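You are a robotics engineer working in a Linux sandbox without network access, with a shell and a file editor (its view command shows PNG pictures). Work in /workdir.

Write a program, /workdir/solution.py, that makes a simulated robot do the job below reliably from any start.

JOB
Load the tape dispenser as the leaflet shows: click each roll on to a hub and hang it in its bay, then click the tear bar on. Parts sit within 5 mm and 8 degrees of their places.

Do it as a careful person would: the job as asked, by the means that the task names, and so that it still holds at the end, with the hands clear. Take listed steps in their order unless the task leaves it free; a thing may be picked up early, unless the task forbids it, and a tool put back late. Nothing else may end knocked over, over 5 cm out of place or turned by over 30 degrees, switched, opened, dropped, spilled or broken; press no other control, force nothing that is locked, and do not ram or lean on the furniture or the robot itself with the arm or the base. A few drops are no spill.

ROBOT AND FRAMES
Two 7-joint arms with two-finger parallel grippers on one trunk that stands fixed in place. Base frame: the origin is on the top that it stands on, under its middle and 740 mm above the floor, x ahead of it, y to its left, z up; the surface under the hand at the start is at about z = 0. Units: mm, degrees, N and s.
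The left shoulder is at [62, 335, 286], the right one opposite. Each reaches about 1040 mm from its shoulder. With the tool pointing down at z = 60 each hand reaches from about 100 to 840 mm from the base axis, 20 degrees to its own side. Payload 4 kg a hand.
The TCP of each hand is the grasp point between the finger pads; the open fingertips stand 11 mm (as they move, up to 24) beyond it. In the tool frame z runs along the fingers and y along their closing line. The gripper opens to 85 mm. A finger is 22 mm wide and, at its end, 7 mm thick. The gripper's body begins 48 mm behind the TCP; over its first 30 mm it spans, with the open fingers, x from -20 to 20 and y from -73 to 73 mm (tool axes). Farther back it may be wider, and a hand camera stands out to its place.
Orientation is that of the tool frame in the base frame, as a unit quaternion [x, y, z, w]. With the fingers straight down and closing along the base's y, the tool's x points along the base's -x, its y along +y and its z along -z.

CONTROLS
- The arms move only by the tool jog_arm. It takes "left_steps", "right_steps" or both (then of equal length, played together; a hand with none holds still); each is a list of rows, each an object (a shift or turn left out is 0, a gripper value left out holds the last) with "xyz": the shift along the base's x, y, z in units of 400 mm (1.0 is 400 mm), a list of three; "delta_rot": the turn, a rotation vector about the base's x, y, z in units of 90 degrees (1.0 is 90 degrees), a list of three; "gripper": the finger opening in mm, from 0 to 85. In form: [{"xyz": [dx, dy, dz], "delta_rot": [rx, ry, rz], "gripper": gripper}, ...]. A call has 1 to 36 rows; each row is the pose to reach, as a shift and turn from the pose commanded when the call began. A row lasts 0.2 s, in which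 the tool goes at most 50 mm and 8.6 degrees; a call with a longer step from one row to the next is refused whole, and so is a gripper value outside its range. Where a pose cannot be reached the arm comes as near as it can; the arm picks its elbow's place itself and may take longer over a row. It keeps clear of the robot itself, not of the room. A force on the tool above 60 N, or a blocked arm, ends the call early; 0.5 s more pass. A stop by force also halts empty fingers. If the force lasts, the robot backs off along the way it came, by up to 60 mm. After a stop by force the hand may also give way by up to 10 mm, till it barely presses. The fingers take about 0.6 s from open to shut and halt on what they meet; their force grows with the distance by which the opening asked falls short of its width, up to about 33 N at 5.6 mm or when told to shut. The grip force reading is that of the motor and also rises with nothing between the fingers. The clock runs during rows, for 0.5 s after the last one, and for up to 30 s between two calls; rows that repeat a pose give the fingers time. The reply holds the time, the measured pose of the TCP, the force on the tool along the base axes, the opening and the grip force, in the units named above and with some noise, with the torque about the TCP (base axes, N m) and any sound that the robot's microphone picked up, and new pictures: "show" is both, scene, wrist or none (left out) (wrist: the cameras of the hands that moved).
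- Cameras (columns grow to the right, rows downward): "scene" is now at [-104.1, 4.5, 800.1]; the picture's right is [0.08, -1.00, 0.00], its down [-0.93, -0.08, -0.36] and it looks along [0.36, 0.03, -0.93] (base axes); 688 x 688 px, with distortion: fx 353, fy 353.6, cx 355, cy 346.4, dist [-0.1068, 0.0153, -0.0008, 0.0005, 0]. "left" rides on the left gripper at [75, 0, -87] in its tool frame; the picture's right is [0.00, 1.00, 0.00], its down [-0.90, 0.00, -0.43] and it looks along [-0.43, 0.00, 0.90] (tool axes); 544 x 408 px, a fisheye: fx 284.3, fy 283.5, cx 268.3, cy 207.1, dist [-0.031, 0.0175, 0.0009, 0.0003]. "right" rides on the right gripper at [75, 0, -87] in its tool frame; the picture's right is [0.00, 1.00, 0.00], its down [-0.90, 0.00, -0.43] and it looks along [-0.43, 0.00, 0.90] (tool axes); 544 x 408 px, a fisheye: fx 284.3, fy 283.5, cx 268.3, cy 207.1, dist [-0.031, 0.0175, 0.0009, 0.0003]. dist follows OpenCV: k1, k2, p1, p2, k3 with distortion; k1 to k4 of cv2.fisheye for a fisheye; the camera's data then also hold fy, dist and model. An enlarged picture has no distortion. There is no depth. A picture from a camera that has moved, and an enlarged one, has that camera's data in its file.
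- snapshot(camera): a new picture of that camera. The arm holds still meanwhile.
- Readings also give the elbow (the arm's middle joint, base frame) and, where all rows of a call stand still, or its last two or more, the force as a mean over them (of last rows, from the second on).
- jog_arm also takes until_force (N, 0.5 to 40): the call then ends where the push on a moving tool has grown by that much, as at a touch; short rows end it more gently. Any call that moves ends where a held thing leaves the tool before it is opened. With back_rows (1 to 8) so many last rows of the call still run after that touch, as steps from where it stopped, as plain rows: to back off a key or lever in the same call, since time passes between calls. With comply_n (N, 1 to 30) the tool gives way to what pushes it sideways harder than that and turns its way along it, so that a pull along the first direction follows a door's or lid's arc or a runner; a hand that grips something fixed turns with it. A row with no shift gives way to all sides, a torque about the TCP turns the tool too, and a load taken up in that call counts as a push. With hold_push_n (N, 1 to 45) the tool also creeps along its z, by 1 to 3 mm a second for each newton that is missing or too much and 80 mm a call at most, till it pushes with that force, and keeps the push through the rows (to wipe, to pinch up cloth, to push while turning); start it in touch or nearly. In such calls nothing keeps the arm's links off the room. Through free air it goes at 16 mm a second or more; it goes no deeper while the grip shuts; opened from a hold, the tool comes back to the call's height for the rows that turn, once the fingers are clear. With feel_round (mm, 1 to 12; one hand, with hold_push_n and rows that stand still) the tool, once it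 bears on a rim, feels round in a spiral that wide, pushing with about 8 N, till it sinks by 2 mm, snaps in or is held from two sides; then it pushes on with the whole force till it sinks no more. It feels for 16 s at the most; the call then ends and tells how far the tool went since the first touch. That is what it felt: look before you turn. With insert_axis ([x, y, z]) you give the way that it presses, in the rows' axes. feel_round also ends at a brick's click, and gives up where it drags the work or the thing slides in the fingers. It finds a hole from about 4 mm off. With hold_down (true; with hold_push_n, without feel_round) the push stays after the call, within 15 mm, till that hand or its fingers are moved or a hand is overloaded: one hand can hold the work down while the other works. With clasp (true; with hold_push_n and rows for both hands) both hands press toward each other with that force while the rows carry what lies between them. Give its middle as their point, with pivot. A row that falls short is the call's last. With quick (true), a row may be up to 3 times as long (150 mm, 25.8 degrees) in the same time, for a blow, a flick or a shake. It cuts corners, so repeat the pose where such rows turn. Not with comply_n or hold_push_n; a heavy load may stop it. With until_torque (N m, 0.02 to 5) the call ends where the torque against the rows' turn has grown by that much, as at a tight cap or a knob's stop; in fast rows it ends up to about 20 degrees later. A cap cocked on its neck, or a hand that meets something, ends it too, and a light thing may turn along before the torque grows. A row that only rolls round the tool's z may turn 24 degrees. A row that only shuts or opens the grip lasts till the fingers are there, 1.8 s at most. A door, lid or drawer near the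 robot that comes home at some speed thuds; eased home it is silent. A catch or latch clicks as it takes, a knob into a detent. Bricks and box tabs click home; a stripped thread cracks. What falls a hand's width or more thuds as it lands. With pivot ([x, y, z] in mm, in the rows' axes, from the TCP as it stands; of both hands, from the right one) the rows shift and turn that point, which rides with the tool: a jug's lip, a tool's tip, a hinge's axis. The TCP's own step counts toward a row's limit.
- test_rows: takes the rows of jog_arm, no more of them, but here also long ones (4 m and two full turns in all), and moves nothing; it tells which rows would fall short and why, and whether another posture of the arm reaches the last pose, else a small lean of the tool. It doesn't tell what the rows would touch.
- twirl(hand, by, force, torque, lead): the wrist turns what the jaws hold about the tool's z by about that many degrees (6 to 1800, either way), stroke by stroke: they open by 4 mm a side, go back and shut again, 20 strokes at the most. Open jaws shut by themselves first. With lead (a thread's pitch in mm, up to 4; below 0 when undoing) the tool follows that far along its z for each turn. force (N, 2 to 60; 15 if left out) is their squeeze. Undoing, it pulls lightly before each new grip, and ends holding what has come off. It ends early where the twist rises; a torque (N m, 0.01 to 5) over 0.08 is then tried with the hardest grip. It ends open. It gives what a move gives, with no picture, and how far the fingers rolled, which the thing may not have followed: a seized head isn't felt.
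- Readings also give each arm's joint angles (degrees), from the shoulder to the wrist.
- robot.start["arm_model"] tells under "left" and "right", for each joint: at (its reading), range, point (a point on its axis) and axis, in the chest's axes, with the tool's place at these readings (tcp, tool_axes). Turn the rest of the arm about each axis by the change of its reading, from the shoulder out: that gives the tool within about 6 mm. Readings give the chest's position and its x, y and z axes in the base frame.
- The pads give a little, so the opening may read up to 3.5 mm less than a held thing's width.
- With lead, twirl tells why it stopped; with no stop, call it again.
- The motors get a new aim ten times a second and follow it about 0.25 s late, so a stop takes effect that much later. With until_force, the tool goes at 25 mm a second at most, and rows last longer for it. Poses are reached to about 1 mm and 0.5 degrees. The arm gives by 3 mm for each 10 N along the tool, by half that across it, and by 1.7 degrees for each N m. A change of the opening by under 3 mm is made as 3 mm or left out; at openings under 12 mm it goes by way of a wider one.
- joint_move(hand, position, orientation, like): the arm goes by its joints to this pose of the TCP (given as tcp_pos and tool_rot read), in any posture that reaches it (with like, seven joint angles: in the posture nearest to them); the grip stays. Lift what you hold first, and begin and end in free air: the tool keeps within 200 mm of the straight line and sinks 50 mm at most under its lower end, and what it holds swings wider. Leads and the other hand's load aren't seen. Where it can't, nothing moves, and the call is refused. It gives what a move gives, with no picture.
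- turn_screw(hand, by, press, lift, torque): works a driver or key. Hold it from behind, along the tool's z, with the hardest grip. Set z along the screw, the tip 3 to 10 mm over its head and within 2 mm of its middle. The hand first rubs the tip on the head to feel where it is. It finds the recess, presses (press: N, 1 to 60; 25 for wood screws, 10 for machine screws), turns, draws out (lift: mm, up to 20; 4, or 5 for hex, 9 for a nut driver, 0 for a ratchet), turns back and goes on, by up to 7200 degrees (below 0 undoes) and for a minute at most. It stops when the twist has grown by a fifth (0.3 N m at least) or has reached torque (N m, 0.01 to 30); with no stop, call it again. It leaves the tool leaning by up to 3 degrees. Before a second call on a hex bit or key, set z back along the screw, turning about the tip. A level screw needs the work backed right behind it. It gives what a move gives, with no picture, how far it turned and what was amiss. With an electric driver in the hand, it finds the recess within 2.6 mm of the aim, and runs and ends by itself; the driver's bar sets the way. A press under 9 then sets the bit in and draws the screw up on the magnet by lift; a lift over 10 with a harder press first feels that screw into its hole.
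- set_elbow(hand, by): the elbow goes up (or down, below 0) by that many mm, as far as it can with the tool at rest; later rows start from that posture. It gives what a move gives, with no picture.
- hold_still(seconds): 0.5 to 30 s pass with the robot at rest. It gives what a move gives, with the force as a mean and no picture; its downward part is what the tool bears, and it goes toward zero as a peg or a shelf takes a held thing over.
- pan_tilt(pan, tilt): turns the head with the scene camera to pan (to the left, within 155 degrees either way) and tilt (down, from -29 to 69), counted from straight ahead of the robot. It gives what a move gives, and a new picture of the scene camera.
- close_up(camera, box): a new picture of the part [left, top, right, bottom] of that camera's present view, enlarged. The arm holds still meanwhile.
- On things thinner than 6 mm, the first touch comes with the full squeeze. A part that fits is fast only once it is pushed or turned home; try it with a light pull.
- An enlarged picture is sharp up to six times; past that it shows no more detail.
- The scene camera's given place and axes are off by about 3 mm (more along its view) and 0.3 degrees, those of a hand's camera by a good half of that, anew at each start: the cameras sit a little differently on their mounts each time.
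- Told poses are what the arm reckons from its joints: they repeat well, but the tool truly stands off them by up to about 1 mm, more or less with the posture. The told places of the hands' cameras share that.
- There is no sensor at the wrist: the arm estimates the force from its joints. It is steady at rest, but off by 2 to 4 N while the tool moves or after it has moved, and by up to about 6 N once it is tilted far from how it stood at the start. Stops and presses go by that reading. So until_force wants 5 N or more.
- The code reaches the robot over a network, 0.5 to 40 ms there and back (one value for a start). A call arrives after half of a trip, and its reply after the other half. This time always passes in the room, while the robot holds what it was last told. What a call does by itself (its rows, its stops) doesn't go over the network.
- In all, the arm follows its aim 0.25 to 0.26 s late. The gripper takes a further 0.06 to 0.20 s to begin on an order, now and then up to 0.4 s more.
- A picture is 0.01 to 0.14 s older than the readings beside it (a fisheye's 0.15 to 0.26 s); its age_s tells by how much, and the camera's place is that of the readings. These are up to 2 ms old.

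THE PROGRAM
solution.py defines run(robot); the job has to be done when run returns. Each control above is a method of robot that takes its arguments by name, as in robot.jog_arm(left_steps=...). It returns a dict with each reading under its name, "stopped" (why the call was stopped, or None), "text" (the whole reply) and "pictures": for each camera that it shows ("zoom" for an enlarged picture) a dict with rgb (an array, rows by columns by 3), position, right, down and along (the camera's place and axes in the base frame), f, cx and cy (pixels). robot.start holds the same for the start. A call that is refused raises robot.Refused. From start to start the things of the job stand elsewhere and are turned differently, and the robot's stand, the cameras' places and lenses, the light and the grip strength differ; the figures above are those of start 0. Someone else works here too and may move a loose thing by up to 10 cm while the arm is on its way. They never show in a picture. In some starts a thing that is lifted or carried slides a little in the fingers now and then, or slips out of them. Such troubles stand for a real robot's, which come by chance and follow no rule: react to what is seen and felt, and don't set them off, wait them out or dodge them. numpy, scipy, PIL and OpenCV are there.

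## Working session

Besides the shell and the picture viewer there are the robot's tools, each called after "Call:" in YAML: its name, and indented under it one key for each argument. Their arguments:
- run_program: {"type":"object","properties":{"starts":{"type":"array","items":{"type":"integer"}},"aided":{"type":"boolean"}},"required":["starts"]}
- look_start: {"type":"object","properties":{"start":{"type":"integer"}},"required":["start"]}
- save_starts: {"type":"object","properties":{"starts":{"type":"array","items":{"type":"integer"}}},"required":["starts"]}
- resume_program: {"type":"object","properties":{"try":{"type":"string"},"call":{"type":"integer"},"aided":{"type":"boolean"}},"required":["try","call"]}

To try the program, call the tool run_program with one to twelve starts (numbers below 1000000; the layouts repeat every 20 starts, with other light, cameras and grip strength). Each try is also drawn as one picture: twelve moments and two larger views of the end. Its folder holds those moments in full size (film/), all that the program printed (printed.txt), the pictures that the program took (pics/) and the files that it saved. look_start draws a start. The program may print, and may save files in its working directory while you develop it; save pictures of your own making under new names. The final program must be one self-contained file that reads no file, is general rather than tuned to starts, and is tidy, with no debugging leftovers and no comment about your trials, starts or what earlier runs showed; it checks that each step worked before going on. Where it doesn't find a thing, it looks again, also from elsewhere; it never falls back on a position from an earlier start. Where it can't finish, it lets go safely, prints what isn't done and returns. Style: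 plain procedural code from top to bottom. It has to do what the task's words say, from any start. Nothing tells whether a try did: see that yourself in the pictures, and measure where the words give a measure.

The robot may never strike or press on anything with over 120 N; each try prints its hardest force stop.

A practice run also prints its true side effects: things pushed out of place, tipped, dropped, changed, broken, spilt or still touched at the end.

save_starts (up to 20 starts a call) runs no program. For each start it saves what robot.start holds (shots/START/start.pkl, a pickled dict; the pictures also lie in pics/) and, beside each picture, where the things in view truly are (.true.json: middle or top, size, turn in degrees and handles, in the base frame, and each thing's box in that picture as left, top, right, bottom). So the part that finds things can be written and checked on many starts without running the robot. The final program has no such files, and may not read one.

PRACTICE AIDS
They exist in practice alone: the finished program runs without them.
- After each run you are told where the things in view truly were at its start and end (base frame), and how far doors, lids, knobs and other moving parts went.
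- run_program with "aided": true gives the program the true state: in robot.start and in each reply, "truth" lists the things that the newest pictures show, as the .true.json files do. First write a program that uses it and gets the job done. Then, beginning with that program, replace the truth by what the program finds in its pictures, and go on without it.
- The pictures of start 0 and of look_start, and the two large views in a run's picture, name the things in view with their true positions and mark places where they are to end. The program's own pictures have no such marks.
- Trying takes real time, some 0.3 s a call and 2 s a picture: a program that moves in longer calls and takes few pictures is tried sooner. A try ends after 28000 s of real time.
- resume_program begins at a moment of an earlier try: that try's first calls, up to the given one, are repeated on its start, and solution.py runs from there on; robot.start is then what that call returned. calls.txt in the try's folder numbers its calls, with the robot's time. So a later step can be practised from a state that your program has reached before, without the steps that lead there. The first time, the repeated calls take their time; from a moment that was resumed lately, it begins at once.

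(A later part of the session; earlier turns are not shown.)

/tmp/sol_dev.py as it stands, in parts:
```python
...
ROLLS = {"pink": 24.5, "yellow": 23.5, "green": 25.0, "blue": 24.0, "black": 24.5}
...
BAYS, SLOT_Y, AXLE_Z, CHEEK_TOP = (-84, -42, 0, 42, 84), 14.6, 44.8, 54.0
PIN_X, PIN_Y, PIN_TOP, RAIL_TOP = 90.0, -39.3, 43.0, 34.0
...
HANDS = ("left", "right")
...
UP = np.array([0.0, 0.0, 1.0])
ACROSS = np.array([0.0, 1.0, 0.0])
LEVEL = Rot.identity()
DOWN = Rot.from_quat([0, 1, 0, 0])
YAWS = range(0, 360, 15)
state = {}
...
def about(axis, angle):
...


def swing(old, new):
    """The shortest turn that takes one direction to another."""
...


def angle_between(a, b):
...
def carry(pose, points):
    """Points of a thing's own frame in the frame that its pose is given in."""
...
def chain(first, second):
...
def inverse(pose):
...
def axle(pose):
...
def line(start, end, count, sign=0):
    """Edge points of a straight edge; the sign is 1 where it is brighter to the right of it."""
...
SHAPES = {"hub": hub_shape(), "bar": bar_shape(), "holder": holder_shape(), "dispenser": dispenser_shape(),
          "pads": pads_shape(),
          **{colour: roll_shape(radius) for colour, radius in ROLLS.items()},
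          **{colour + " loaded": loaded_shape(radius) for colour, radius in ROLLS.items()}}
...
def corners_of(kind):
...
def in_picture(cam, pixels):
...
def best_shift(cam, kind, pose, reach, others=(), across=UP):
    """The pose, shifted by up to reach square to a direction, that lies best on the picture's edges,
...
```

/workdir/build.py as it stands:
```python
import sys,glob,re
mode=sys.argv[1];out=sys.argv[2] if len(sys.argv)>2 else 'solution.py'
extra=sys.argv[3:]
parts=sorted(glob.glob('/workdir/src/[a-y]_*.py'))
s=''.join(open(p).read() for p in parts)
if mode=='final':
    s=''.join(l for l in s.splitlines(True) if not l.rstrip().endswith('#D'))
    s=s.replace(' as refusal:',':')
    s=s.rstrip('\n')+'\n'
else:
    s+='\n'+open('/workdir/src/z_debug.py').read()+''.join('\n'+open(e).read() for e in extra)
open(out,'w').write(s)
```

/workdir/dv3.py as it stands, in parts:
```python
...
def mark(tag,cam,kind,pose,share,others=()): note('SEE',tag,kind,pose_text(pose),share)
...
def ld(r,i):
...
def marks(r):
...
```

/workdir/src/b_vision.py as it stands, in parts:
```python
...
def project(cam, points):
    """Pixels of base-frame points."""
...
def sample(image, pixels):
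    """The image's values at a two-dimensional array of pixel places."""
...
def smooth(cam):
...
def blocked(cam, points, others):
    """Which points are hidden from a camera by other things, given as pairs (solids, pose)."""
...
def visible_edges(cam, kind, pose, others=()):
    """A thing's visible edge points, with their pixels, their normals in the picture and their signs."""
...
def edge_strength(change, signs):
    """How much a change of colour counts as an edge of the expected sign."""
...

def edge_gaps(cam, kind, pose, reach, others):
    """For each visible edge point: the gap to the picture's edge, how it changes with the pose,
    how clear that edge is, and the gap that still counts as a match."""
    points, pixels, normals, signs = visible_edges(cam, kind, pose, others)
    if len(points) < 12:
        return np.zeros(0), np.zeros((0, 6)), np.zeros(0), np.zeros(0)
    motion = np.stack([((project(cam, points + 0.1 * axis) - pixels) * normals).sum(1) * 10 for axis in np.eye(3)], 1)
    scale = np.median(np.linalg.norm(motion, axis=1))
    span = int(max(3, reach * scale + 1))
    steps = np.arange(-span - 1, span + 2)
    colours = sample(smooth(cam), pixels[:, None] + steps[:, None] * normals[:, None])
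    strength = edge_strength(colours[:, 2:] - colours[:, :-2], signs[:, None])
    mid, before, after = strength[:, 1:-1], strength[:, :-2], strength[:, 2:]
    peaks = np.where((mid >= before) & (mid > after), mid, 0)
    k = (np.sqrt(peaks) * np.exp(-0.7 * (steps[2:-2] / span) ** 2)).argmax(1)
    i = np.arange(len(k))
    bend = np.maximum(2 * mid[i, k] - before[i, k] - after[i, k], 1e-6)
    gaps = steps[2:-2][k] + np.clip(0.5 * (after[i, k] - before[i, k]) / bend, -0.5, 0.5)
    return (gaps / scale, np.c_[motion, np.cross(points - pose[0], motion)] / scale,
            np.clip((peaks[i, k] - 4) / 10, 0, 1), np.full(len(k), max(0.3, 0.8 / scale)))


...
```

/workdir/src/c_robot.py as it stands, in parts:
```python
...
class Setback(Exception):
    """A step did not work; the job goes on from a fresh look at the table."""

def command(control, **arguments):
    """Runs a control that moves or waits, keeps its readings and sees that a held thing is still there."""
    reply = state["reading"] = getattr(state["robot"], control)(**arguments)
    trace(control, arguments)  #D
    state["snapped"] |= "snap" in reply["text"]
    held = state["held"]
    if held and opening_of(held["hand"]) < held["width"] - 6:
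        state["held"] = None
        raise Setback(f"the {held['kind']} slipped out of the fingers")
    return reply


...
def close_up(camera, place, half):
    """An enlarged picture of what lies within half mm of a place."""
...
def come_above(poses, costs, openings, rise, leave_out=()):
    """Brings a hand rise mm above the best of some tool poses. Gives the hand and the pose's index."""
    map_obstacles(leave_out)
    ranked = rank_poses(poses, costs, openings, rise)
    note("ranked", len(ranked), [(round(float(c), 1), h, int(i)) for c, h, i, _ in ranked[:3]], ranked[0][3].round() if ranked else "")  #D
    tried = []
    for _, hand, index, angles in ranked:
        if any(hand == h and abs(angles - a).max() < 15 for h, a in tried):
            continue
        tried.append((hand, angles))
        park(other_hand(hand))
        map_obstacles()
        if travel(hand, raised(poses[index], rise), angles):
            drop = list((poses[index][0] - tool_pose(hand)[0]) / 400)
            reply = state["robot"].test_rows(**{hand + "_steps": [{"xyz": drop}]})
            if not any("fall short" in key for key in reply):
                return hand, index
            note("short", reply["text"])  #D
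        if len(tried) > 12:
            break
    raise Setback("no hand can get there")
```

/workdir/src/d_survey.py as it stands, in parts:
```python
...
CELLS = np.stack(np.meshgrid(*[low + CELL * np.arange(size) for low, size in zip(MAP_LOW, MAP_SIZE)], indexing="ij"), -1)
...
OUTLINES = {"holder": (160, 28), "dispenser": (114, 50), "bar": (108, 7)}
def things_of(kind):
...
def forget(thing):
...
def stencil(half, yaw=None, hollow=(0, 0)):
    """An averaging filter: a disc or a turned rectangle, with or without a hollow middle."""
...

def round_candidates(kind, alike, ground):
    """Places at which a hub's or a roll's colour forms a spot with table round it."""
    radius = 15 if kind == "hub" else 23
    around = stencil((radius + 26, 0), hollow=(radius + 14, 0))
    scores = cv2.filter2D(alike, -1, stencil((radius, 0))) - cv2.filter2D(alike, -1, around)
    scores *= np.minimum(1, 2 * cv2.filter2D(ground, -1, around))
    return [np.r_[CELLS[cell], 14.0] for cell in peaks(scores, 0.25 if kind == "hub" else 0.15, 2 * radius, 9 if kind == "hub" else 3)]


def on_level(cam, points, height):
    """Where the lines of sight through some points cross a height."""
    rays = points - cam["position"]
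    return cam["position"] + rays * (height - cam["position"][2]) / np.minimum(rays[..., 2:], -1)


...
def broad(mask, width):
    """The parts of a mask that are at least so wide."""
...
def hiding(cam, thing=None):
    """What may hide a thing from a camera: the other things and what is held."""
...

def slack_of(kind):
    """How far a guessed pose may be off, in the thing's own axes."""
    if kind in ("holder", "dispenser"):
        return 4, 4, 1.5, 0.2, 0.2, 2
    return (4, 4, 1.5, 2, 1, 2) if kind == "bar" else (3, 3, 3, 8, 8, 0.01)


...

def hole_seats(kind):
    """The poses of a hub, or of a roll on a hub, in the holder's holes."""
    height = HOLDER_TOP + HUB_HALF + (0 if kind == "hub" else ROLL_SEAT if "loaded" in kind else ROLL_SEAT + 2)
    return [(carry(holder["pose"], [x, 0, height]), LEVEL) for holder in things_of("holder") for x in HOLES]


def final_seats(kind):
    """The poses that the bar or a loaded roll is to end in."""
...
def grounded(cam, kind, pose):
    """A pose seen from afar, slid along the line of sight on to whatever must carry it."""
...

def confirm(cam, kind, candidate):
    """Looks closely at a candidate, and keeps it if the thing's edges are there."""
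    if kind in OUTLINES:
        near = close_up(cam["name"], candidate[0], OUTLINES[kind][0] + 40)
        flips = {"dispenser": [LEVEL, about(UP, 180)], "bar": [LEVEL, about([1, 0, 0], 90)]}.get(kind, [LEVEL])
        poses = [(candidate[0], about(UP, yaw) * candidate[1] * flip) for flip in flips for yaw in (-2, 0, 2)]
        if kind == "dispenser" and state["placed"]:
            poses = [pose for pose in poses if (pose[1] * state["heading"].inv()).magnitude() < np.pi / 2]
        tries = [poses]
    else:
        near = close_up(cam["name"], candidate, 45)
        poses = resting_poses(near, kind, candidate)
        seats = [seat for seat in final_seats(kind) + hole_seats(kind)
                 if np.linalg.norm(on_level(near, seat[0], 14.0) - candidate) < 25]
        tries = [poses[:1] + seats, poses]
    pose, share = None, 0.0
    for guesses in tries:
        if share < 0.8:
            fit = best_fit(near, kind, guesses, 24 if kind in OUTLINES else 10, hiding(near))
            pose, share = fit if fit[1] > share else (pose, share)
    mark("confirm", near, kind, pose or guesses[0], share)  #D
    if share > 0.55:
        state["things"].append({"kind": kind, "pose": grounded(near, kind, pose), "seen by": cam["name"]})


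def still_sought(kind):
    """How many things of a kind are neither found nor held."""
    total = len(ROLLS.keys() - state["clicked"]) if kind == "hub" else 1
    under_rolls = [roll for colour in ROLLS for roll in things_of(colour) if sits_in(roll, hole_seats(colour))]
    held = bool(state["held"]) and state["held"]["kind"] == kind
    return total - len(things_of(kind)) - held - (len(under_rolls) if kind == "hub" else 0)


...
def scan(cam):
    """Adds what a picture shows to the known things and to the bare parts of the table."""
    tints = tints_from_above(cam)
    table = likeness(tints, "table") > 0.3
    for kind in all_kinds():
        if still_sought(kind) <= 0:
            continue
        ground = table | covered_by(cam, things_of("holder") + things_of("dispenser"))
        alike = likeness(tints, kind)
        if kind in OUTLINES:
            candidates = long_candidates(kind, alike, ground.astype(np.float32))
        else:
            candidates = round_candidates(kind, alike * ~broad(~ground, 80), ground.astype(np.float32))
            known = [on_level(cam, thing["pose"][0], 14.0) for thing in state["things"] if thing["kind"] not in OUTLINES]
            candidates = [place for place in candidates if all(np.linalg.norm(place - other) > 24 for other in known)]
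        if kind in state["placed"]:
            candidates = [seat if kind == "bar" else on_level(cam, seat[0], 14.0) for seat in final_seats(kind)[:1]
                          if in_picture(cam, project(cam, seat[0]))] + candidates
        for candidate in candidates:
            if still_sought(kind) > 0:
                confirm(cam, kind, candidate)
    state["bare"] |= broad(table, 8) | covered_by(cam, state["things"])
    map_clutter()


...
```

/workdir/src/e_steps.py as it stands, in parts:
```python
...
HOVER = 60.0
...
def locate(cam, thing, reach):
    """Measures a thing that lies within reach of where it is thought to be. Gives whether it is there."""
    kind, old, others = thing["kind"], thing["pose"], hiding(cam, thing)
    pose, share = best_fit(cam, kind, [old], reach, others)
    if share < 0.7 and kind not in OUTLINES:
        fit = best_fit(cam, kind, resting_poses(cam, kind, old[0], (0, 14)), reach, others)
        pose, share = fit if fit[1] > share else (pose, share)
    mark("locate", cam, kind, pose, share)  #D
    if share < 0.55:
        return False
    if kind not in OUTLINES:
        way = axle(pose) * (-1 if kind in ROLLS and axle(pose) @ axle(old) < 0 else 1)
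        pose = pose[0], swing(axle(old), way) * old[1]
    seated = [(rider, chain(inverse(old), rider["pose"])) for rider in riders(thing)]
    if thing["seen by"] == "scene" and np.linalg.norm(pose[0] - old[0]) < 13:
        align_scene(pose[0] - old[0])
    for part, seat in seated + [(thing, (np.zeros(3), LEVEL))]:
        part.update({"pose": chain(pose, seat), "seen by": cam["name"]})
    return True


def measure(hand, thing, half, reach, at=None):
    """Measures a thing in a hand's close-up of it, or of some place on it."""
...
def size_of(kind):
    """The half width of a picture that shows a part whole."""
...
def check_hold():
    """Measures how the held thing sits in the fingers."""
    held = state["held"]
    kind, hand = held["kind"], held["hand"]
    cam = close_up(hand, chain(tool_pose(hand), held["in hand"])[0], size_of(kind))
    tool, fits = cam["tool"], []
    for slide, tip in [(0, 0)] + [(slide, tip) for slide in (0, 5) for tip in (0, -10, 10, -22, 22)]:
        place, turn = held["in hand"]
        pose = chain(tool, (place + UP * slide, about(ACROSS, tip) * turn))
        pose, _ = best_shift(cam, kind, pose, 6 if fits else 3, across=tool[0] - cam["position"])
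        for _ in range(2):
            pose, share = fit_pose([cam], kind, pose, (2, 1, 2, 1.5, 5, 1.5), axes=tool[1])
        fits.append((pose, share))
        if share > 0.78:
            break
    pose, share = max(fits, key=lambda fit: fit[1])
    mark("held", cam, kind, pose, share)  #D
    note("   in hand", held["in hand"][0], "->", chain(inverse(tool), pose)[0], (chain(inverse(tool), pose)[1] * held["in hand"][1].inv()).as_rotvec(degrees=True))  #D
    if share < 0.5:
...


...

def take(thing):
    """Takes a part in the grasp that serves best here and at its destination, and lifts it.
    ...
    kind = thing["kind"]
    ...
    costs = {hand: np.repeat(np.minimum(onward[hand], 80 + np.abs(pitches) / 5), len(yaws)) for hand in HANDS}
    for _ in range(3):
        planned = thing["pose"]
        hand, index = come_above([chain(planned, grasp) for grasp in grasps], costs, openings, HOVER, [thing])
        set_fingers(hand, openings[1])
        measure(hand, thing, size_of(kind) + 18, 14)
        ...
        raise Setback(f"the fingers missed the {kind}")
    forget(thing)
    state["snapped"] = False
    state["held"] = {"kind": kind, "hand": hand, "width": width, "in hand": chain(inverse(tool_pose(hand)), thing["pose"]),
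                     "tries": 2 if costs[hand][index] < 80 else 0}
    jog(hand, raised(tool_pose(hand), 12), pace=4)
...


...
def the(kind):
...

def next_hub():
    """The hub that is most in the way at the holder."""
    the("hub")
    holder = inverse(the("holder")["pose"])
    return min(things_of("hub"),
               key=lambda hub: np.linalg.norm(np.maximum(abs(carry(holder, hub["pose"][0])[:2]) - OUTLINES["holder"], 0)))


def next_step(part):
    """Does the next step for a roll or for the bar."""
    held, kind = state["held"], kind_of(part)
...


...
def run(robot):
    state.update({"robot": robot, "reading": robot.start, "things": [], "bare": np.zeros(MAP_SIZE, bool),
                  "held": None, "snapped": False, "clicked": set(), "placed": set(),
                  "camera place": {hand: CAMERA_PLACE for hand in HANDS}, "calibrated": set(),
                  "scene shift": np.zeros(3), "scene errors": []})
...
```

View /workdir/v/m.png

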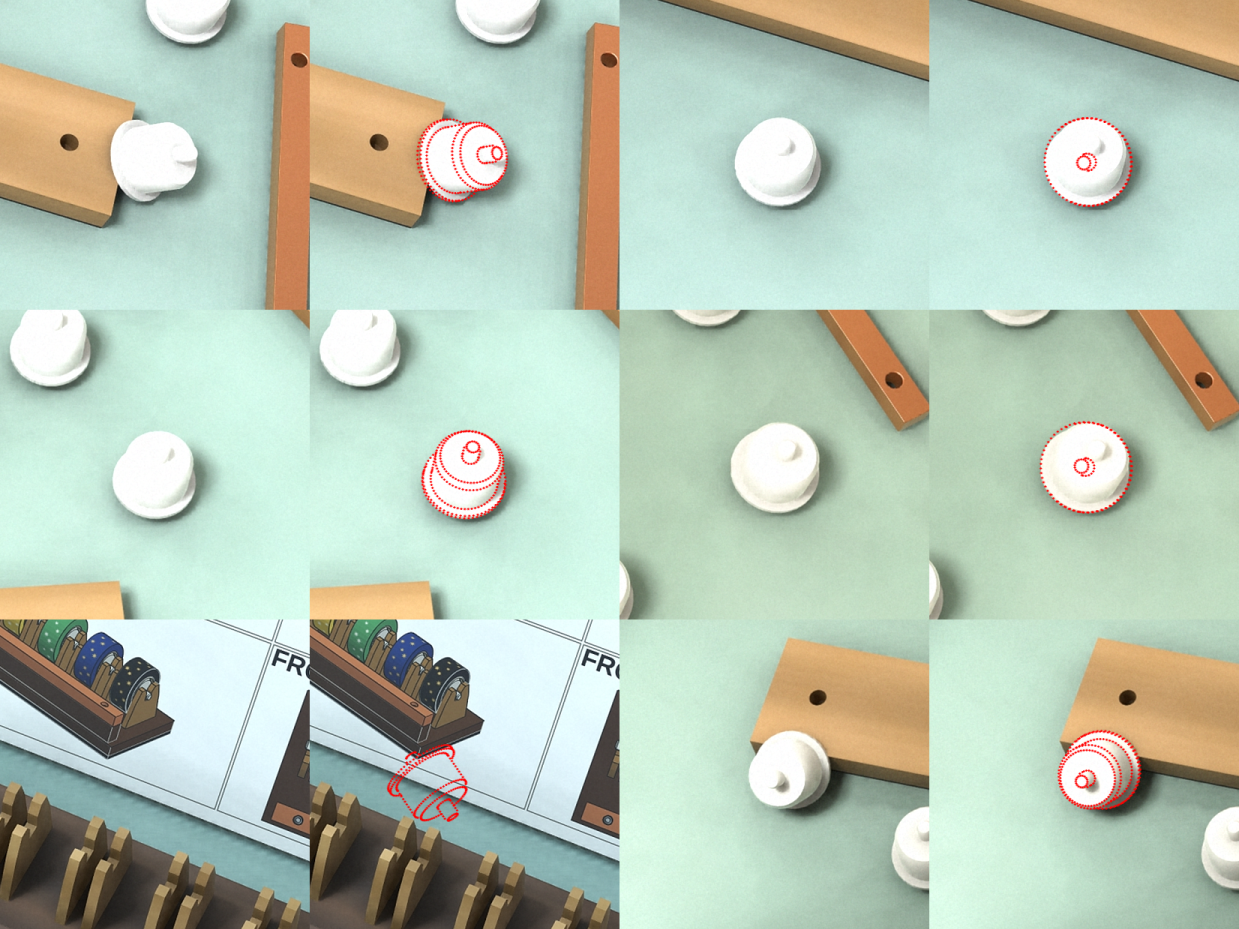

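```bash
cd /workdir && cat ds.py | head -30 && python3 - <<'EOF'
p='src/b_vision.py';s=open(p).read()
a=s.index('def edge_gaps(')
s=s[:a]+'''def edge_gaps(cam, edges, reach):
    """For each visible edge point: the gap to the picture's edge, how it changes as the point shifts,
    how clear that edge is, and the gap that still counts as a match."""
    points, pixels, normals, signs = edges
    motion = np.stack([((project(cam, points + 0.1 * axis) - pixels) * normals).sum(1) * 10 for axis in np.eye(3)], 1)
    scale = np.median(np.linalg.norm(motion, axis=1))
    span = int(max(3, reach * scale + 1))
    steps = np.arange(-span - 1, span + 2)
    colours = sample(smooth(cam), pixels[:, None] + steps[:, None] * normals[:, None])
    strength = edge_strength(colours[:, 2:] - colours[:, :-2], signs[:, None])
    mid, before, after = strength[:, 1:-1], strength[:, :-2], strength[:, 2:]
    peaks = np.where((mid >= before) & (mid > after), mid, 0)
    k = (np.sqrt(peaks) * np.exp(-0.7 * (steps[2:-2] / span) ** 2)).argmax(1)
    i = np.arange(len(k))
    bend = np.maximum(2 * mid[i, k] - before[i, k] - after[i, k], 1e-6)
    gaps = steps[2:-2][k] + np.clip(0.5 * (after[i, k] - before[i, k]) / bend, -0.5, 0.5)
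    return gaps / scale, motion / scale, np.clip((peaks[i, k] - 4) / 10, 0, 1), max(0.3, 0.8 / scale)


def matched_share(cam, kind, pose, others):
    """The share of a thing's visible edges that the picture shows; its outline counts most."""
    edges = points, _, normals, _ = visible_edges(cam, kind, pose, others)
    if len(points) < 12:
        return 0.0
    gaps, _, clear, limit = edge_gaps(cam, edges, 0.5)
    behind, aside = 2 * points - cam["position"], 2 * normals @ np.array([cam["right"], cam["down"]])
    itself = [(SHAPES[kind]["solids"], pose)]
    inner = blocked(cam, behind + aside, itself) & blocked(cam, behind - aside, itself)
    return float(np.average((abs(gaps) < limit) & (clear > 0.25), weights=np.where(inner, 0.35, 1)))


def fit_pose(cam, kind, pose, slack, others=(), axes=LEVEL, reaches=(2.5, 1.8, 1.2, 0.8, 0.5)):
    """Moves a pose till the thing's edges lie on those of the picture. Gives it and its matched share.

    slack tells how far the pose may well be off: three shifts and three turns along the given axes."""
    spread = np.kron(np.eye(2), axes.as_matrix()) * np.r_[slack[:3], np.radians(slack[3:])]
    moved = np.zeros(6)
    for reach in reaches:
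        edges = visible_edges(cam, kind, pose, others)
        if len(edges[0]) < 12:
            break
        gaps, motion, clear, limit = edge_gaps(cam, edges, reach)
        slopes, step = np.c_[motion, np.cross(edges[0] - pose[0], motion)] @ spread, np.zeros(6)
        for width in (2, 1, 1, 0.5, 0.5, 0.25, 0.25):
            weights = 2 * clear / (1 + ((gaps - slopes @ step) / max(width * reach, 0.6 * limit)) ** 2) ** 2
            step = np.linalg.solve(slopes.T @ (slopes * weights[:, None]) + np.eye(6), slopes.T @ (weights * gaps) - moved)
        moved += step
        change = spread @ step
        pose = pose[0] + change[:3], Rot.from_rotvec(change[3:]) * pose[1]
    return pose, matched_share(cam, kind, pose, others)


'''
open(p,'w').write(s)
import re
for p in ('src/c_robot.py','src/d_survey.py','src/e_steps.py'):
    s=open(p).read();s=s.replace('fit_pose([cam],','fit_pose(cam,');open(p,'w').write(s)
EOF
cat > t6.py <<'EOF'
exec(open('dv3.py').read().split("if __name__")[0])
import collections
from multiprocessing import Pool
def job(run):
    out=[];ms=marks(run);held=None
    for k,m in enumerate(ms):
        c=ld(run,m[0]);kind=m[2]
        if kind=='dispenser':continue
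        if m[1]=='locate' and k and ms[k-1][1]=='held' and ms[k-1][2]!=kind: continue
        s=matched_share(c,kind,m[3],[])
        out.append((m[1],('roll' if kind in ROLLS else 'loaded' if 'loaded' in kind else kind),m[4],s,run,m[0],angle_between(axle(m[3]),UP)))
    return out
runs=[os.path.basename(r) for r in sorted(glob.glob('runs/01[56]*'))]
R=sum(Pool(4).map(job,runs),[])
pickle.dump(R,open('/tmp/R.pkl','wb'))
g=collections.defaultdict(list)
for r in R:g[r[:2]].append(r)
for k,v in sorted(g.items()):
    print(k,len(v),'old',np.percentile([x[2] for x in v],[0,5,25,50]),'new',np.percentile([x[3] for x in v],[0,5,25,50]))
print(sorted(set((round(x[3],2),round(x[2],2),int(x[6])) for x in g[('confirm','hub')] if x[3]<.76)))
EOF
nproc; time python3 t6.py
```

```text
exec(open('/workdir/dv3.py').read().split("if __name__")[0])
NAMES={'tape hub':'hub','tape dispenser':'dispenser','copper tear bar':'bar','hub holder':'holder'}
def kind_of(t): return NAMES.get(t['name']) or (t['name'].split()[0] if 'tape roll' in t['name'] else None)
def shot(n):
    s=pickle.load(open(f'/workdir/shots/{n}/start.pkl','rb'))
    tr={}
    for c in('scene','left','right'):
        tr[c]=json.load(open(f'/workdir/shots/{n}/pics/000_{c}.true.json'))['things']
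    state.update(reading=s,held=None,things=[]);state['camera place']={h:CAMERA_PLACE for h in HANDS}
    cams={'scene':s['pictures']['scene'],**{h:hand_view(h,s['pictures'][h]) for h in HANDS}}
    return s,cams,tr
def crop(im): return im[60:420,170:780][::-1,::-1]
2
('confirm', 'bar') 86 old [0.54 0.54 0.96 0.97] new [0.53 0.53 0.94 0.96]
('confirm', 'holder') 77 old [0.89 0.98 1.   1.  ] new [0.93 0.97 1.   1.  ]
('confirm', 'hub') 294 old [0.13 0.2  0.26 0.57] new [0.11 0.16 0.23 0.65]
('confirm', 'loaded') 206 old [0.56 0.58 0.67 0.74] new [0.37 0.42 0.59 0.69]
('confirm', 'roll') 159 old [0.61 0.82 0.94 0.96] new [0.67 0.84 0.93 0.95]
('held', 'bar') 16 old [0.78 0.79 0.82 0.84] new [0.82 0.84 0.87 0.89]
('held', 'hub') 115 old [0.64 0.75 0.8  0.83] new [0.68 0.78 0.81 0.84]
('held', 'loaded') 123 old [0.85 0.9  0.93 0.94] new [0.77 0.89 0.91 0.93]
('held', 'roll') 114 old [0.84 0.88 0.91 0.93] new [0.83 0.87 0.9  0.91]
('locate', 'bar') 41 old [0.83 0.88 0.91 0.95] new [0.87 0.91 0.96 0.97]
('locate', 'holder') 9 old [0.98 0.99 0.99 0.99] new [0.95 0.95 0.97 0.97]
('locate', 'hub') 173 old [0.08 0.72 0.78 0.82] new [0.08 0.78 0.84 0.87]
('locate', 'loaded') 245 old [0.45 0.8  0.9  0.95] new [0.34 0.73 0.88 0.96]
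('locate', 'roll') 229 old [0.06 0.93 0.98 0.99] new [0.09 0.93 0.97 0.99]
[(0.11, 0.2, 63), (0.11, 0.22, 1), (0.12, 0.16, 64), (0.12, 0.24, 0), (0.13, 0.25, 94), (0.13, 0.26, 101), (0.13, 0.27, 2), (0.14, 0.13, 2), (0.14, 0.17, 47), (0.14, 0.24, 2), (0.15, 0.19, 52), (0.15, 0.19, 63), (0.15, 0.2, 97), (0.15, 0.29, 136), (0.16, 0.21, 34), (0.16, 0.22, 97), (0.16, 0.23, 69), (0.16, 0.24, 54), (0.16, 0.27, 55), (0.16, 0.42, 1), (0.17, 0.14, 144), (0.17, 0.21, 92), (0.17, 0.21, 107), (0.17, 0.22, 93), (0.17, 0.22, 140), (0.17, 0.27, 94), (0.17, 0.31, 100), (0.17, 0.4, 3), (0.18, 0.19, 94), (0.18, 0.2, 61), (0.18, 0.2, 90), (0.18, 0.21, 95), (0.18, 0.22, 95), (0.18, 0.24, 93), (0.18, 0.31, 141), (0.18, 0.41, 2), (0.18, 0.61, 27), (0.19, 0.18, 94), (0.19, 0.19, 56), (0.19, 0.19, 148), (0.19, 0.2, 94), (0.19, 0.22, 98), (0.19, 0.32, 143), (0.19, 0.39, 3), (0.2, 0.2, 137), (0.2, 0.21, 136), (0.2, 0.21, 137), (0.2, 0.22, 150), (0.2, 0.23, 95), (0.2, 0.23, 99), (0.2, 0.24, 96), (0.2, 0.25, 138), (0.2, 0.26, 96), (0.2, 0.27, 98), (0.2, 0.28, 55), (0.2, 0.29, 92), (0.2, 0.4, 2), (0.21, 0.2, 63), (0.21, 0.25, 54), (0.21, 0.26, 62), (0.21, 0.29, 147), (0.21, 0.39, 95), (0.22, 0.18, 149), (0.22, 0.19, 141), (0.22, 0.19, 147), (0.22, 0.2, 139), (0.22, 0.2, 142), (0.22, 0.21, 63), (0.22, 0.23, 99), (0.22, 0.24, 91), (0.22, 0.24, 143), (0.22, 0.31, 66), (0.23, 0.19, 145), (0.23, 0.23, 101), (0.23, 0.24, 143), (0.23, 0.26, 92), (0.23, 0.26, 101), (0.23, 0.27, 53), (0.23, 0.27, 55), (0.23, 0.29, 65), (0.23, 0.29, 141), (0.23, 0.29, 145), (0.23, 0.32, 53), (0.24, 0.21, 143), (0.24, 0.21, 146), (0.24, 0.22, 140), (0.24, 0.22, 148), (0.24, 0.25, 98), (0.24, 0.3, 92), (0.24, 0.3, 141), (0.25, 0.2, 150), (0.25, 0.21, 139), (0.25, 0.21, 148), (0.25, 0.22, 99), (0.25, 0.22, 140), (0.25, 0.25, 95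), (0.25, 0.25, 100), (0.25, 0.26, 137), (0.25, 0.31, 54), (0.25, 0.32, 56), (0.26, 0.22, 139), (0.26, 0.23, 143), (0.26, 0.23, 144), (0.26, 0.26, 109), (0.26, 0.32, 57), (0.26, 0.32, 93), (0.27, 0.24, 54), (0.27, 0.25, 100), (0.27, 0.28, 98), (0.27, 0.29, 85), (0.27, 0.3, 67), (0.27, 0.33, 55), (0.27, 0.33, 57), (0.27, 0.37, 57), (0.28, 0.29, 99), (0.28, 0.3, 67), (0.28, 0.31, 85), (0.28, 0.34, 90), (0.28, 0.35, 57), (0.28, 0.36, 56), (0.28, 0.37, 57), (0.29, 0.26, 91), (0.29, 0.35, 67), (0.29, 0.35, 91), (0.29, 0.36, 57), (0.3, 0.3, 100), (0.31, 0.32, 98), (0.31, 0.33, 67), (0.32, 0.31, 98), (0.34, 0.37, 90), (0.37, 0.49, 57), (0.49, 0.4, 27), (0.58, 0.53, 0), (0.6, 0.56, 36), (0.61, 0.51, 0), (0.61, 0.6, 36), (0.62, 0.49, 0), (0.62, 0.5, 0), (0.62, 0.59, 31), (0.63, 0.55, 0), (0.63, 0.58, 0), (0.64, 0.54, 0), (0.64, 0.55, 152), (0.64, 0.57, 0), (0.65, 0.56, 0), (0.65, 0.56, 151), (0.65, 0.57, 0), (0.65, 0.58, 0), (0.65, 0.59, 0), (0.65, 0.62, 0), (0.65, 0.65, 0), (0.66, 0.56, 151), (0.66, 0.56, 152), (0.66, 0.57, 0), (0.66, 0.58, 0), (0.66, 0.59, 0), (0.66, 0.6, 0), (0.66, 0.65, 0), (0.67, 0.57, 0), (0.67, 0.58, 0), (0.67, 0.59, 0), (0.67, 0.59, 1), (0.67, 0.6, 0), (0.67, 0.63, 0), (0.67, 0.68, 0), (0.68, 0.59, 0), (0.68, 0.6, 0), (0.68, 0.6, 1), (0.68, 0.61, 0), (0.68, 0.62, 0), (0.68, 0.64, 0), (0.68, 0.66, 0), (0.68, 0.68, 0), (0.68, 0.71, 0), (0.69, 0.61, 0), (0.69, 0.69, 0), (0.69, 0.7, 0), (0.7, 0.61, 0), (0.7, 0.63, 0), (0.7, 0.63, 1), (0.7, 0.64, 0), (0.7, 0.65, 0), (0.7, 0.67, 0), (0.7, 0.69, 0), (0.7, 0.7, 0), (0.71, 0.55, 114), (0.71, 0.63, 0), (0.71, 0.64, 0), (0.71, 0.65, 0), (0.71, 0.66, 0), (0.71, 0.67, 0), (0.71, 0.7, 0), (0.71, 0.71, 0), (0.71, 0.73, 0), (0.72, 0.59, 36), (0.72, 0.62, 1), (0.72, 0.63, 0), (0.72, 0.64, 0), (0.72, 0.65, 0), (0.72, 0.66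, 0), (0.72, 0.67, 0), (0.72, 0.68, 0), (0.72, 0.69, 0), (0.72, 0.7, 0), (0.72, 0.71, 0), (0.72, 0.72, 0), (0.73, 0.64, 0), (0.73, 0.66, 0), (0.73, 0.67, 0), (0.73, 0.69, 0), (0.73, 0.7, 0), (0.73, 0.71, 0), (0.73, 0.73, 0), (0.73, 0.74, 0), (0.74, 0.7, 0), (0.74, 0.73, 0), (0.75, 0.68, 0), (0.75, 0.69, 0), (0.75, 0.69, 1), (0.75, 0.75, 0), (0.76, 0.7, 0), (0.76, 0.71, 0)]
real	0m12.185s
user	0m22.479s
sys	0m1.377s
```

```bash
cd /workdir && python3 - <<'EOF'
p='src/d_survey.py';s=open(p).read()
a=s.index('def slack_of(');b=s.index('def hole_seats(')
s=s[:a]+'''def slacks_of(kind):
    """How far a guessed pose may be off in the thing's own axes: in the rough fit and in the fine one."""
    if kind in ("holder", "dispenser"):
        return (4, 4, 0.01, 0.01, 0.01, 2), (2, 2, 0.7, 0.1, 0.1, 1)
    return [(4, 4, 1.5, 0.1, 1, 2) if kind == "bar" else (3, 3, 3, 8, 8, 0.01)] * 2


def best_fit(cam, kind, guesses, reach, others):
    """Fits a thing from the likeliest of some guessed poses. Gives the best pose and its share of matched edges."""
    shifted = sorted((best_shift(cam, kind, guess, reach, others) for guess in guesses), key=lambda row: -row[1])
    (rough, fine), fits = slacks_of(kind), []
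    for pose, _ in shifted[:8]:
        pose, _ = fit_pose(cam, kind, pose, rough, others, pose[1], (2.5, 2.5, 1.8, 1.2, 0.8))
        fits.append(fit_pose(cam, kind, pose, fine, others, pose[1], (0.8, 0.5, 0.5)))
    return max(fits, key=lambda fit: fit[1])


def rest_height(kind, turn):
    return -turn.apply(corners_of(kind))[:, 2].min()


def fit_round(cam, kind, guesses, reach, others):
    """Fits a hub or a roll as guessed, or else in any way in which it may rest there, if that is clearly better."""
    pose, share = best_fit(cam, kind, guesses, reach, others)
    if share > 0.75:
        return pose, share
    tilts = (26, 36, 60, 100, 142) if kind == "hub" else (22, 55, 90, 125, 158) if "loaded" in kind else (25, 55, 90)
    turns = [LEVEL] + [about(about(UP, yaw).apply(ACROSS), tilt) for tilt in tilts for yaw in range(0, 360, 20)]
    resting = [(on_level(cam, guesses[0][0], rest_height(kind, turn)), turn) for turn in turns]
    fit = best_fit(cam, kind, resting, max(reach, 8), others)
    return fit if fit[1] > share + 0.12 else (pose, share)


'''+s[b:]
a=s.index('def confirm(');b=s.index('def still_sought(')
s=s[:a]+'''def right_way_round(cam, pose):
    """The dispenser's cheeks look alike from both sides. Its dark rail tells them apart, or later its known heading."""
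    poses = pose, chain(pose, (2 * SLOT_Y * ACROSS, about(UP, 180)))
    if state["placed"]:
        return min(poses, key=lambda pose: (pose[1] * state["heading"].inv()).magnitude())
    rail = line([-100, PIN_Y, RAIL_TOP], [100, PIN_Y, RAIL_TOP], 40)[None, :, :3]
    return min(poses, key=lambda pose: sample(smooth(cam), project(cam, carry(pose, rail[0]))[None]).mean())


def confirm(cam, kind, candidate):
    """Looks closely at a candidate pose, and keeps the thing if its edges are there."""
    near = close_up(cam["name"], candidate[0], OUTLINES[kind][0] + 40 if kind in OUTLINES else 45)
    others = hiding(near)
    if kind in OUTLINES:
        flips = {"dispenser": [LEVEL, about(UP, 180)], "bar": [LEVEL, about([1, 0, 0], 90)]}.get(kind, [LEVEL])
        guesses = [(candidate[0], about(UP, yaw) * candidate[1] * flip) for flip in flips for yaw in (-2, 0, 2)]
        pose, share = best_fit(near, kind, guesses, 24, others)
        if kind == "dispenser":
            pose, share = best_fit(near, kind, [right_way_round(near, pose)], 3, others)
    else:
        seats = [seat for seat in hole_seats(kind) if np.linalg.norm(on_level(near, seat[0], 14.0) - candidate[0]) < 20]
        pose, share = fit_round(near, kind, [candidate] + seats, 10, others)
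    mark("confirm", near, kind, pose, share)  #D
    if share > 0.5:
        state["things"].append({"kind": kind, "pose": grounded(near, kind, pose), "seen by": cam["name"]})


def failures_at(place):
    """How often a part could not be taken at a place."""
    return sum(np.linalg.norm((place - other)[:2]) < 25 for other in state["failed at"])


'''+s[b:]
a=s.index('def round_candidates(');b=s.index('def on_level(')
s=s[:a]+'''def round_candidates(cam, kind, alike, ground):
    """Upright poses at which a hub's or a roll's colour forms a spot with table round it, and no part is known."""
    radius = 15 if kind == "hub" else 23
    around = stencil((radius + 26, 0), hollow=(radius + 14, 0))
    scores = cv2.filter2D(alike, -1, stencil((radius, 0))) - cv2.filter2D(alike, -1, around)
    scores *= np.minimum(1, 2 * cv2.filter2D(ground, -1, around))
    cells = peaks(scores, 0.25, 2 * radius, 9) if kind == "hub" else peaks(scores, 0.15, 2 * radius, 3)
    known = [on_level(cam, thing["pose"][0], 14.0)[:2] for thing in state["things"] if thing["kind"] not in OUTLINES]
    return [(on_level(cam, np.r_[CELLS[cell], 14.0], rest_height(kind, LEVEL)), LEVEL) for cell in cells
            if all(np.linalg.norm(CELLS[cell] - place) > 24 for place in known)]


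'''+s[b:]
a=s.index("            candidates = round_candidates(kind");b=s.index('            if still_sought(kind) > 0:\n                confirm')
s=s[:a]+'''            candidates = round_candidates(cam, kind, alike * ~broad(~ground, 80), ground.astype(np.float32))
        if kind in state["placed"]:
            candidates = [seat for seat in final_seats(kind)[:1] if in_picture(cam, project(cam, seat[0]))] + candidates
        for candidate in sorted(candidates, key=lambda pose: failures_at(pose[0])):
'''+s[b:]
s=s.replace('rail = line([-100, PIN_Y, RAIL_TOP], [100, PIN_Y, RAIL_TOP], 40)[None, :, :3]','rail = line([-100, PIN_Y, RAIL_TOP], [100, PIN_Y, RAIL_TOP], 40)[:, :3]').replace('carry(pose, rail[0])','carry(pose, rail)')
open(p,'w').write(s)

p='src/c_robot.py';s=open(p).read()
s=s.replace('''def command(''','''class NoWay(Setback):
    """No hand can be brought to any of the poses that would serve."""


def command(''')
s=s.replace('raise Setback("no hand can get there")','raise NoWay("no hand can get there")')
open(p,'w').write(s)

p='src/e_steps.py';s=open(p).read()
a=s.index('    pose, share = best_fit(cam, kind, [old], reach, others)');b=s.index('    seated = [')
s=s[:a]+'''    guess = (old[0] * [1, 1, 0], swing(axle(old), UP) * old[1]) if kind in ("holder", "dispenser") else old
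    pose, share = (best_fit if kind in OUTLINES else fit_round)(cam, kind, [guess], reach, others)
    mark("locate", cam, kind, pose, share)  #D
    if share < 0.52:
        return False
    if kind not in OUTLINES:
        way = axle(pose) * (-1 if kind in ROLLS and axle(pose) @ axle(old) < 0 else 1)
        pose = pose[0], swing(axle(old), way) * old[1]
    pose = on_level(cam, pose[0], max(pose[0][2], rest_height(kind, pose[1]) - 0.4)), pose[1]
'''+s[b:]
s=s.replace('''def take(thing):''','''def inspect(thing):
    """Measures a thing from straight above."""
    poses = [(np.r_[thing["pose"][0][:2], 110.0], about(UP, yaw) * DOWN) for yaw in YAWS]
    hand, _ = come_above(poses, {hand: 0 for hand in HANDS}, (85,), 10)
    command("hold_still", seconds=0.5)
    measure(hand, thing, size_of(thing["kind"]) + 18, 14)


def take(thing):''')
s=s.replace('''    for _ in range(3):
        planned = thing["pose"]
        hand, index = come_above([chain(planned, grasp) for grasp in grasps], costs, openings, HOVER, [thing])
''','''    state["failed at"].append(thing["pose"][0])
    for _ in range(4):
        planned = thing["pose"]
        try:
            hand, index = come_above([chain(planned, grasp) for grasp in grasps], costs, openings, HOVER, [thing])
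        except NoWay:
            inspect(thing)
            continue
''')
s=s.replace('''    forget(thing)
    state["snapped"] = False
''','''    forget(thing)
    state["failed at"].pop()
    state["snapped"] = False
''')
a=s.index('def next_hub(');b=s.index('def next_step(')
s=s[:a]+'''def next_hub():
    """The hub that is most in the way at the holder, of those that have given the least trouble."""
    def rank(hub):
        place = carry(inverse(the("holder")["pose"]), hub["pose"][0])
        return failures_at(hub["pose"][0]), np.linalg.norm(np.maximum(abs(place[:2]) - OUTLINES["holder"], 0))

    return min([the("hub")] + things_of("hub"), key=rank)


'''+s[b:]
s=s.replace('''"clicked": set(), "placed": set(),
''','''"clicked": set(), "placed": set(), "failed at": [],
''')
open(p,'w').write(s)
EOF
cat > t7.py <<'EOF'
exec(open('dv3.py').read().split("if __name__")[0])
import collections,time
from multiprocessing import Pool
def job(run):
    out=[];ms=marks(run);n=int(run.split('start')[1])
    for k,m in enumerate(ms):
        if m[1]!='confirm':break
        c=ld(run,m[0]);kind=m[2];state.update(things=[],placed=set(),held=None)
        if kind=='hub' and m[4]>.3:
            t=time.time();p,s=fit_round(c,kind,[(on_level(c,m[3][0],18.5)+[2,-2,0],LEVEL)],10,[])
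            out.append(f'{angle_between(axle(p),UP):.0f}:{s:.2f}')
        if kind=='dispenser':
            for fl in (LEVEL,about(UP,180)):
                g=chain(m[3],(2*SLOT_Y*ACROSS*(fl.magnitude()>1),fl));g=(g[0]*[1,1,0],g[1])
                rail = line([-100, PIN_Y, RAIL_TOP], [100, PIN_Y, RAIL_TOP], 40)[:, :3]
                p,s=best_fit(c,kind,[g],3,[]);out.append(f"D{p[1].as_euler('ZYX',degrees=True)[0]:.0f}:{s:.2f}:{sample(smooth(c), project(c, carry(p, rail))[None]).mean():.0f}")
    return run,out
runs=[os.path.basename(r) for r in sorted(glob.glob('runs/01[56]*'))]
for r,o in Pool(2).map(job,runs):print(r,*o)
EOF
time python3 t7.py
```

```text
015_start0 D83:0.82:82 D-97:0.65:45 0:0.68 35:0.82 0:0.74 0:0.72 0:0.77
015_start2 D-84:0.54:77 D96:0.37:146 1:0.75 1:0.72 1:0.73 1:0.73 1:0.72
015_start4 D-96:0.79:91 D84:0.52:160 1:0.71 0:0.75 1:0.80 1:0.72 0:0.67
016_start21 D-90:0.80:89 D90:0.57:227 1:0.66 146:0.60 1:0.68 0:0.78 0:0.71
016_start23 D84:0.56:167 D-96:0.77:85 0:0.74 1:0.70 0:0.70 0:0.74 0:0.68
016_start25 D-86:0.84:90 D95:0.57:158 0:0.60 0:0.62 1:0.58 1:0.69 0:0.65 5:0.16 1:0.73
016_start26 D-88:0.59:82 D92:0.37:149 1:0.67 0:0.69 1:0.72 144:0.66 1:0.65
016_start27 D-86:0.85:85 D94:0.61:171 36:0.72 1:0.62 1:0.64 0:0.70 1:0.72 1:0.16 67:0.28 D-86:0.85:85 D94:0.60:172 36:0.72 0:0.61 0:0.63 1:0.69 1:0.72
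016_start28 D88:0.65:179 D-92:0.79:80 1:0.64 1:0.68 1:0.70 0:0.69 1:0.75
016_start29 D-101:0.82:98 D79:0.56:187 1:0.68 1:0.78 29:0.77 1:0.77 92:0.22 1:0.70
016_start30 D89:0.52:179 D-91:0.72:82 0:0.70 1:0.71 31:0.62 1:0.68 5:0.21 4:0.21 10:0.15 0:0.79
016_start31 D91:0.43:203 D-89:0.61:94 1:0.78 1:0.74 1:0.79 54:0.36 2:0.18 2:0.15 28:0.78 1:0.71
016_start32 D-90:0.47:89 D91:0.27:228 1:0.66 0:0.63 0:0.70 0:0.72 1:0.72
real	2m17.250s
user	4m26.754s
sys	0m4.275s
```

```bash
cd /workdir && python3 - <<'EOF'
p='src/d_survey.py';s=open(p).read()
a=s.index('def slacks_of(');b=s.index('def rest_height(')
s=s[:a]+'''def slacks_of(kind):
    """How far a guessed pose may be off, in the thing's own axes; a second one holds it to the table's height."""
    if kind in ("holder", "dispenser"):
        return [(4, 4, 1.5, 0.2, 0.2, 2), (4, 4, 0.01, 0.01, 0.01, 2)]
    return [(4, 4, 1.5, 0.1, 1, 2) if kind == "bar" else (3, 3, 3, 8, 8, 0.01)]


def best_fit(cam, kind, guesses, reach, others):
    """Fits a thing from the likeliest of some guessed poses. Gives the best pose and its share of matched edges."""
    shifted = sorted((best_shift(cam, kind, guess, reach, others) for guess in guesses), key=lambda row: -row[1])
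    fits = []
    for guess, _ in shifted[:3]:
        for slack in slacks_of(kind):
            pose, _ = fit_pose(cam, kind, guess, slack, others, guess[1], (2.5, 2.5, 1.8, 1.2, 0.8))
            fits.append(fit_pose(cam, kind, pose, slacks_of(kind)[0], others, pose[1], (0.8, 0.5, 0.5)))
    return max(fits, key=lambda fit: fit[1])


'''+s[b:]
a=s.index('def fit_round(');b=s.index('def hole_seats(')
s=s[:a]+'''def fit_round(cam, kind, guesses, reach, others):
    """Fits a hub or a roll as guessed, or else in another way in which it may rest there, if that is clearly better."""
    pose, share = best_fit(cam, kind, guesses, reach, others)
    tilts = (0, 32, 100, 60, 142) if kind == "hub" else (0, 22, 90, 55, 158, 125) if "loaded" in kind else (0, 90, 25, 55)
    for tilt in tilts:
        if share < (0.62 if cam["name"] == "scene" else 0.75):
            turns = [about(about(UP, yaw).apply(ACROSS), tilt) for yaw in range(0, 360 if tilt else 1, 20)]
            resting = [(on_level(cam, guesses[0][0], rest_height(kind, turn)), turn) for turn in turns]
            fit = best_fit(cam, kind, resting, max(reach, 8), others)
            pose, share = fit if fit[1] > share + 0.1 else (pose, share)
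    return pose, share


'''+s[b:]
s=s.replace('rail = line([-100, PIN_Y, RAIL_TOP], [100, PIN_Y, RAIL_TOP], 40)[:, :3]','rail = line([-100, -48, 12], [100, -48, 12], 40)[:, :3]')
s=s.replace("Its dark rail tells them apart, or later its known heading.","Its dark base tells them apart, or its known heading.")
open(p,'w').write(s)
EOF
sed -i 's/line(\[-100, PIN_Y, RAIL_TOP\], \[100, PIN_Y, RAIL_TOP\], 40)/line([-100, -48, 12], [100, -48, 12], 40)/' t7.py; time python3 t7.py
```

```text
015_start0 D83:0.82:63 D-97:0.67:161 0:0.68 35:0.82 0:0.74 0:0.72 0:0.77
015_start2 D-84:0.83:56 D96:0.59:135 1:0.75 1:0.72 1:0.73 1:0.73 1:0.72
015_start4 D-96:0.82:66 D84:0.57:162 1:0.71 0:0.75 1:0.80 1:0.72 0:0.67
016_start21 D-90:0.81:65 D90:0.58:101 1:0.66 36:0.61 1:0.68 0:0.78 0:0.71
016_start23 D84:0.56:171 D-96:0.79:69 0:0.74 1:0.70 0:0.70 0:0.74 0:0.68
016_start25 D-86:0.83:71 D94:0.56:175 0:0.60 0:0.62 1:0.58 1:0.69 0:0.65 5:0.16 1:0.73
016_start26 D-88:0.84:63 D92:0.57:165 1:0.67 0:0.69 1:0.72 37:0.62 1:0.65
016_start27 D-86:0.84:60 D94:0.60:175 36:0.72 1:0.62 1:0.64 0:0.70 1:0.72 1:0.16 41:0.25 D-86:0.84:60 D94:0.61:176 36:0.72 0:0.61 0:0.63 1:0.69 1:0.72
016_start28 D88:0.70:113 D-92:0.84:66 1:0.64 1:0.68 1:0.70 0:0.69 1:0.75
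016_start29 D-101:0.85:73 D79:0.60:180 1:0.68 1:0.78 29:0.77 1:0.77 92:0.22 1:0.70
016_start30 D89:0.62:139 D-91:0.84:63 0:0.70 1:0.71 31:0.64 1:0.68 63:0.32 4:0.21 55:0.28 0:0.79
016_start31 D91:0.65:112 D-89:0.84:66 1:0.78 1:0.74 1:0.79 54:0.36 2:0.18 90:0.29 28:0.80 1:0.71
016_start32 D-90:0.84:60 D90:0.56:141 1:0.66 0:0.63 0:0.70 0:0.72 1:0.72
real	0m39.109s
user	1m15.060s
sys	0m1.732s
```

```bash
cd /workdir && python3 build.py dev solution.py && cat > sm.py <<'EOF'
import sys,glob,re
for d in sorted(glob.glob(f'/workdir/runs/{sys.argv[1]}*')):
    L=open(d+'/log.txt').read().split('\n')
    off=[l for l in L if 'off seat' in l];sl=[]
    for l in L:
        if 'in hand' in l:
            v=[list(map(float,x.split())) for x in re.findall(r'\[([^\]]*)\]',l)]
            dd=max(abs(a-b) for a,b in zip(v[0],v[1]));rr=max(map(abs,v[2]))
            if dd>2 or rr>4: sl.append(f'{dd:.0f}mm/{rr:.0f}d')
    lo={}
    for l in L:
        if l.startswith('SEE'):
            w=l.split();k=w[2][0]+':'+('loaded' if 'loaded' in l else w[3] if w[3] in('hub','bar','holder','dispenser') else 'roll');s=float(w[-1])
            if .45<s<.62: lo.setdefault(k,[]).append(s)
    fs=[re.search(r"'hold_push_n': (\d+)",l).group(1) for l in L if 'hold_push_n' in l and 'snap' in l]
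    print(d.split('/')[-1],'slides',sl,'low',lo,'snap',','.join(fs),'noway',sum('no clear way' in l for l in L),'ranked0',sum(l.startswith('ranked 0') for l in L),'steps',sum(l.startswith('STEP') for l in L))
EOF
python3 sm.py 016
```

```text
016_start21 slides [] low {'c:hub': [0.56]} snap 26,26,26,26,18,18 noway 0 ranked0 0 steps 38
016_start23 slides [] low {'l:dispenser': [0.52, 0.54, 0.6, 0.5, 0.52, 0.54, 0.55, 0.5]} snap 18,18 noway 0 ranked0 0 steps 27
016_start25 slides ['4mm/2d'] low {'c:roll': [0.61], 'c:hub': [0.51, 0.49, 0.53, 0.56, 0.54, 0.5]} snap 18,18,18,18,18,26 noway 1 ranked0 0 steps 39
016_start26 slides [] low {'c:hub': [0.6]} snap 26,18,26,18,26 noway 1 ranked0 9 steps 44
016_start27 slides [] low {'c:hub': [0.56, 0.54, 0.59, 0.55, 0.55, 0.61, 0.55], 'c:dispenser': [0.61]} snap 26,26,26,26,26,18 noway 0 ranked0 2 steps 40
016_start28 slides [] low {'c:hub': [0.56, 0.59, 0.61, 0.6, 0.57, 0.56, 0.58, 0.59, 0.58, 0.6, 0.57, 0.58, 0.58, 0.57, 0.59, 0.61, 0.57], 'l:dispenser': [0.59, 0.54, 0.5], 'c:dispenser': [0.6, 0.6, 0.61, 0.6, 0.61, 0.6], 'c:loaded': [0.61, 0.6, 0.6, 0.6, 0.6], 'l:loaded': [0.59, 0.59, 0.58]} snap 18,18 noway 0 ranked0 3 steps 21
016_start29 slides [] low {'c:hub': [0.61]} snap 18,26,18,18,18,18 noway 1 ranked0 0 steps 38
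016_start30 slides ['4mm/0d', '2mm/3d'] low {'c:hub': [0.59, 0.6, 0.59, 0.6, 0.6, 0.6, 0.57, 0.61, 0.59, 0.58, 0.61, 0.6], 'l:dispenser': [0.58, 0.54, 0.54, 0.56, 0.5, 0.48, 0.46, 0.49, 0.48, 0.48]} snap 26,26,18 noway 0 ranked0 0 steps 34
016_start31 slides [] low {'c:hub': [0.49, 0.61], 'l:hub': [0.61], 'l:dispenser': [0.54]} snap 18,18,26,26,26,26 noway 1 ranked0 1 steps 40
016_start32 slides [] low {'c:hub': [0.59, 0.58], 'l:dispenser': [0.56, 0.58, 0.56, 0.47, 0.53, 0.52, 0.52], 'c:loaded': [0.61, 0.61, 0.61, 0.61, 0.61]} snap 26,18,18,18,26 noway 0 ranked0 1 steps 44
```

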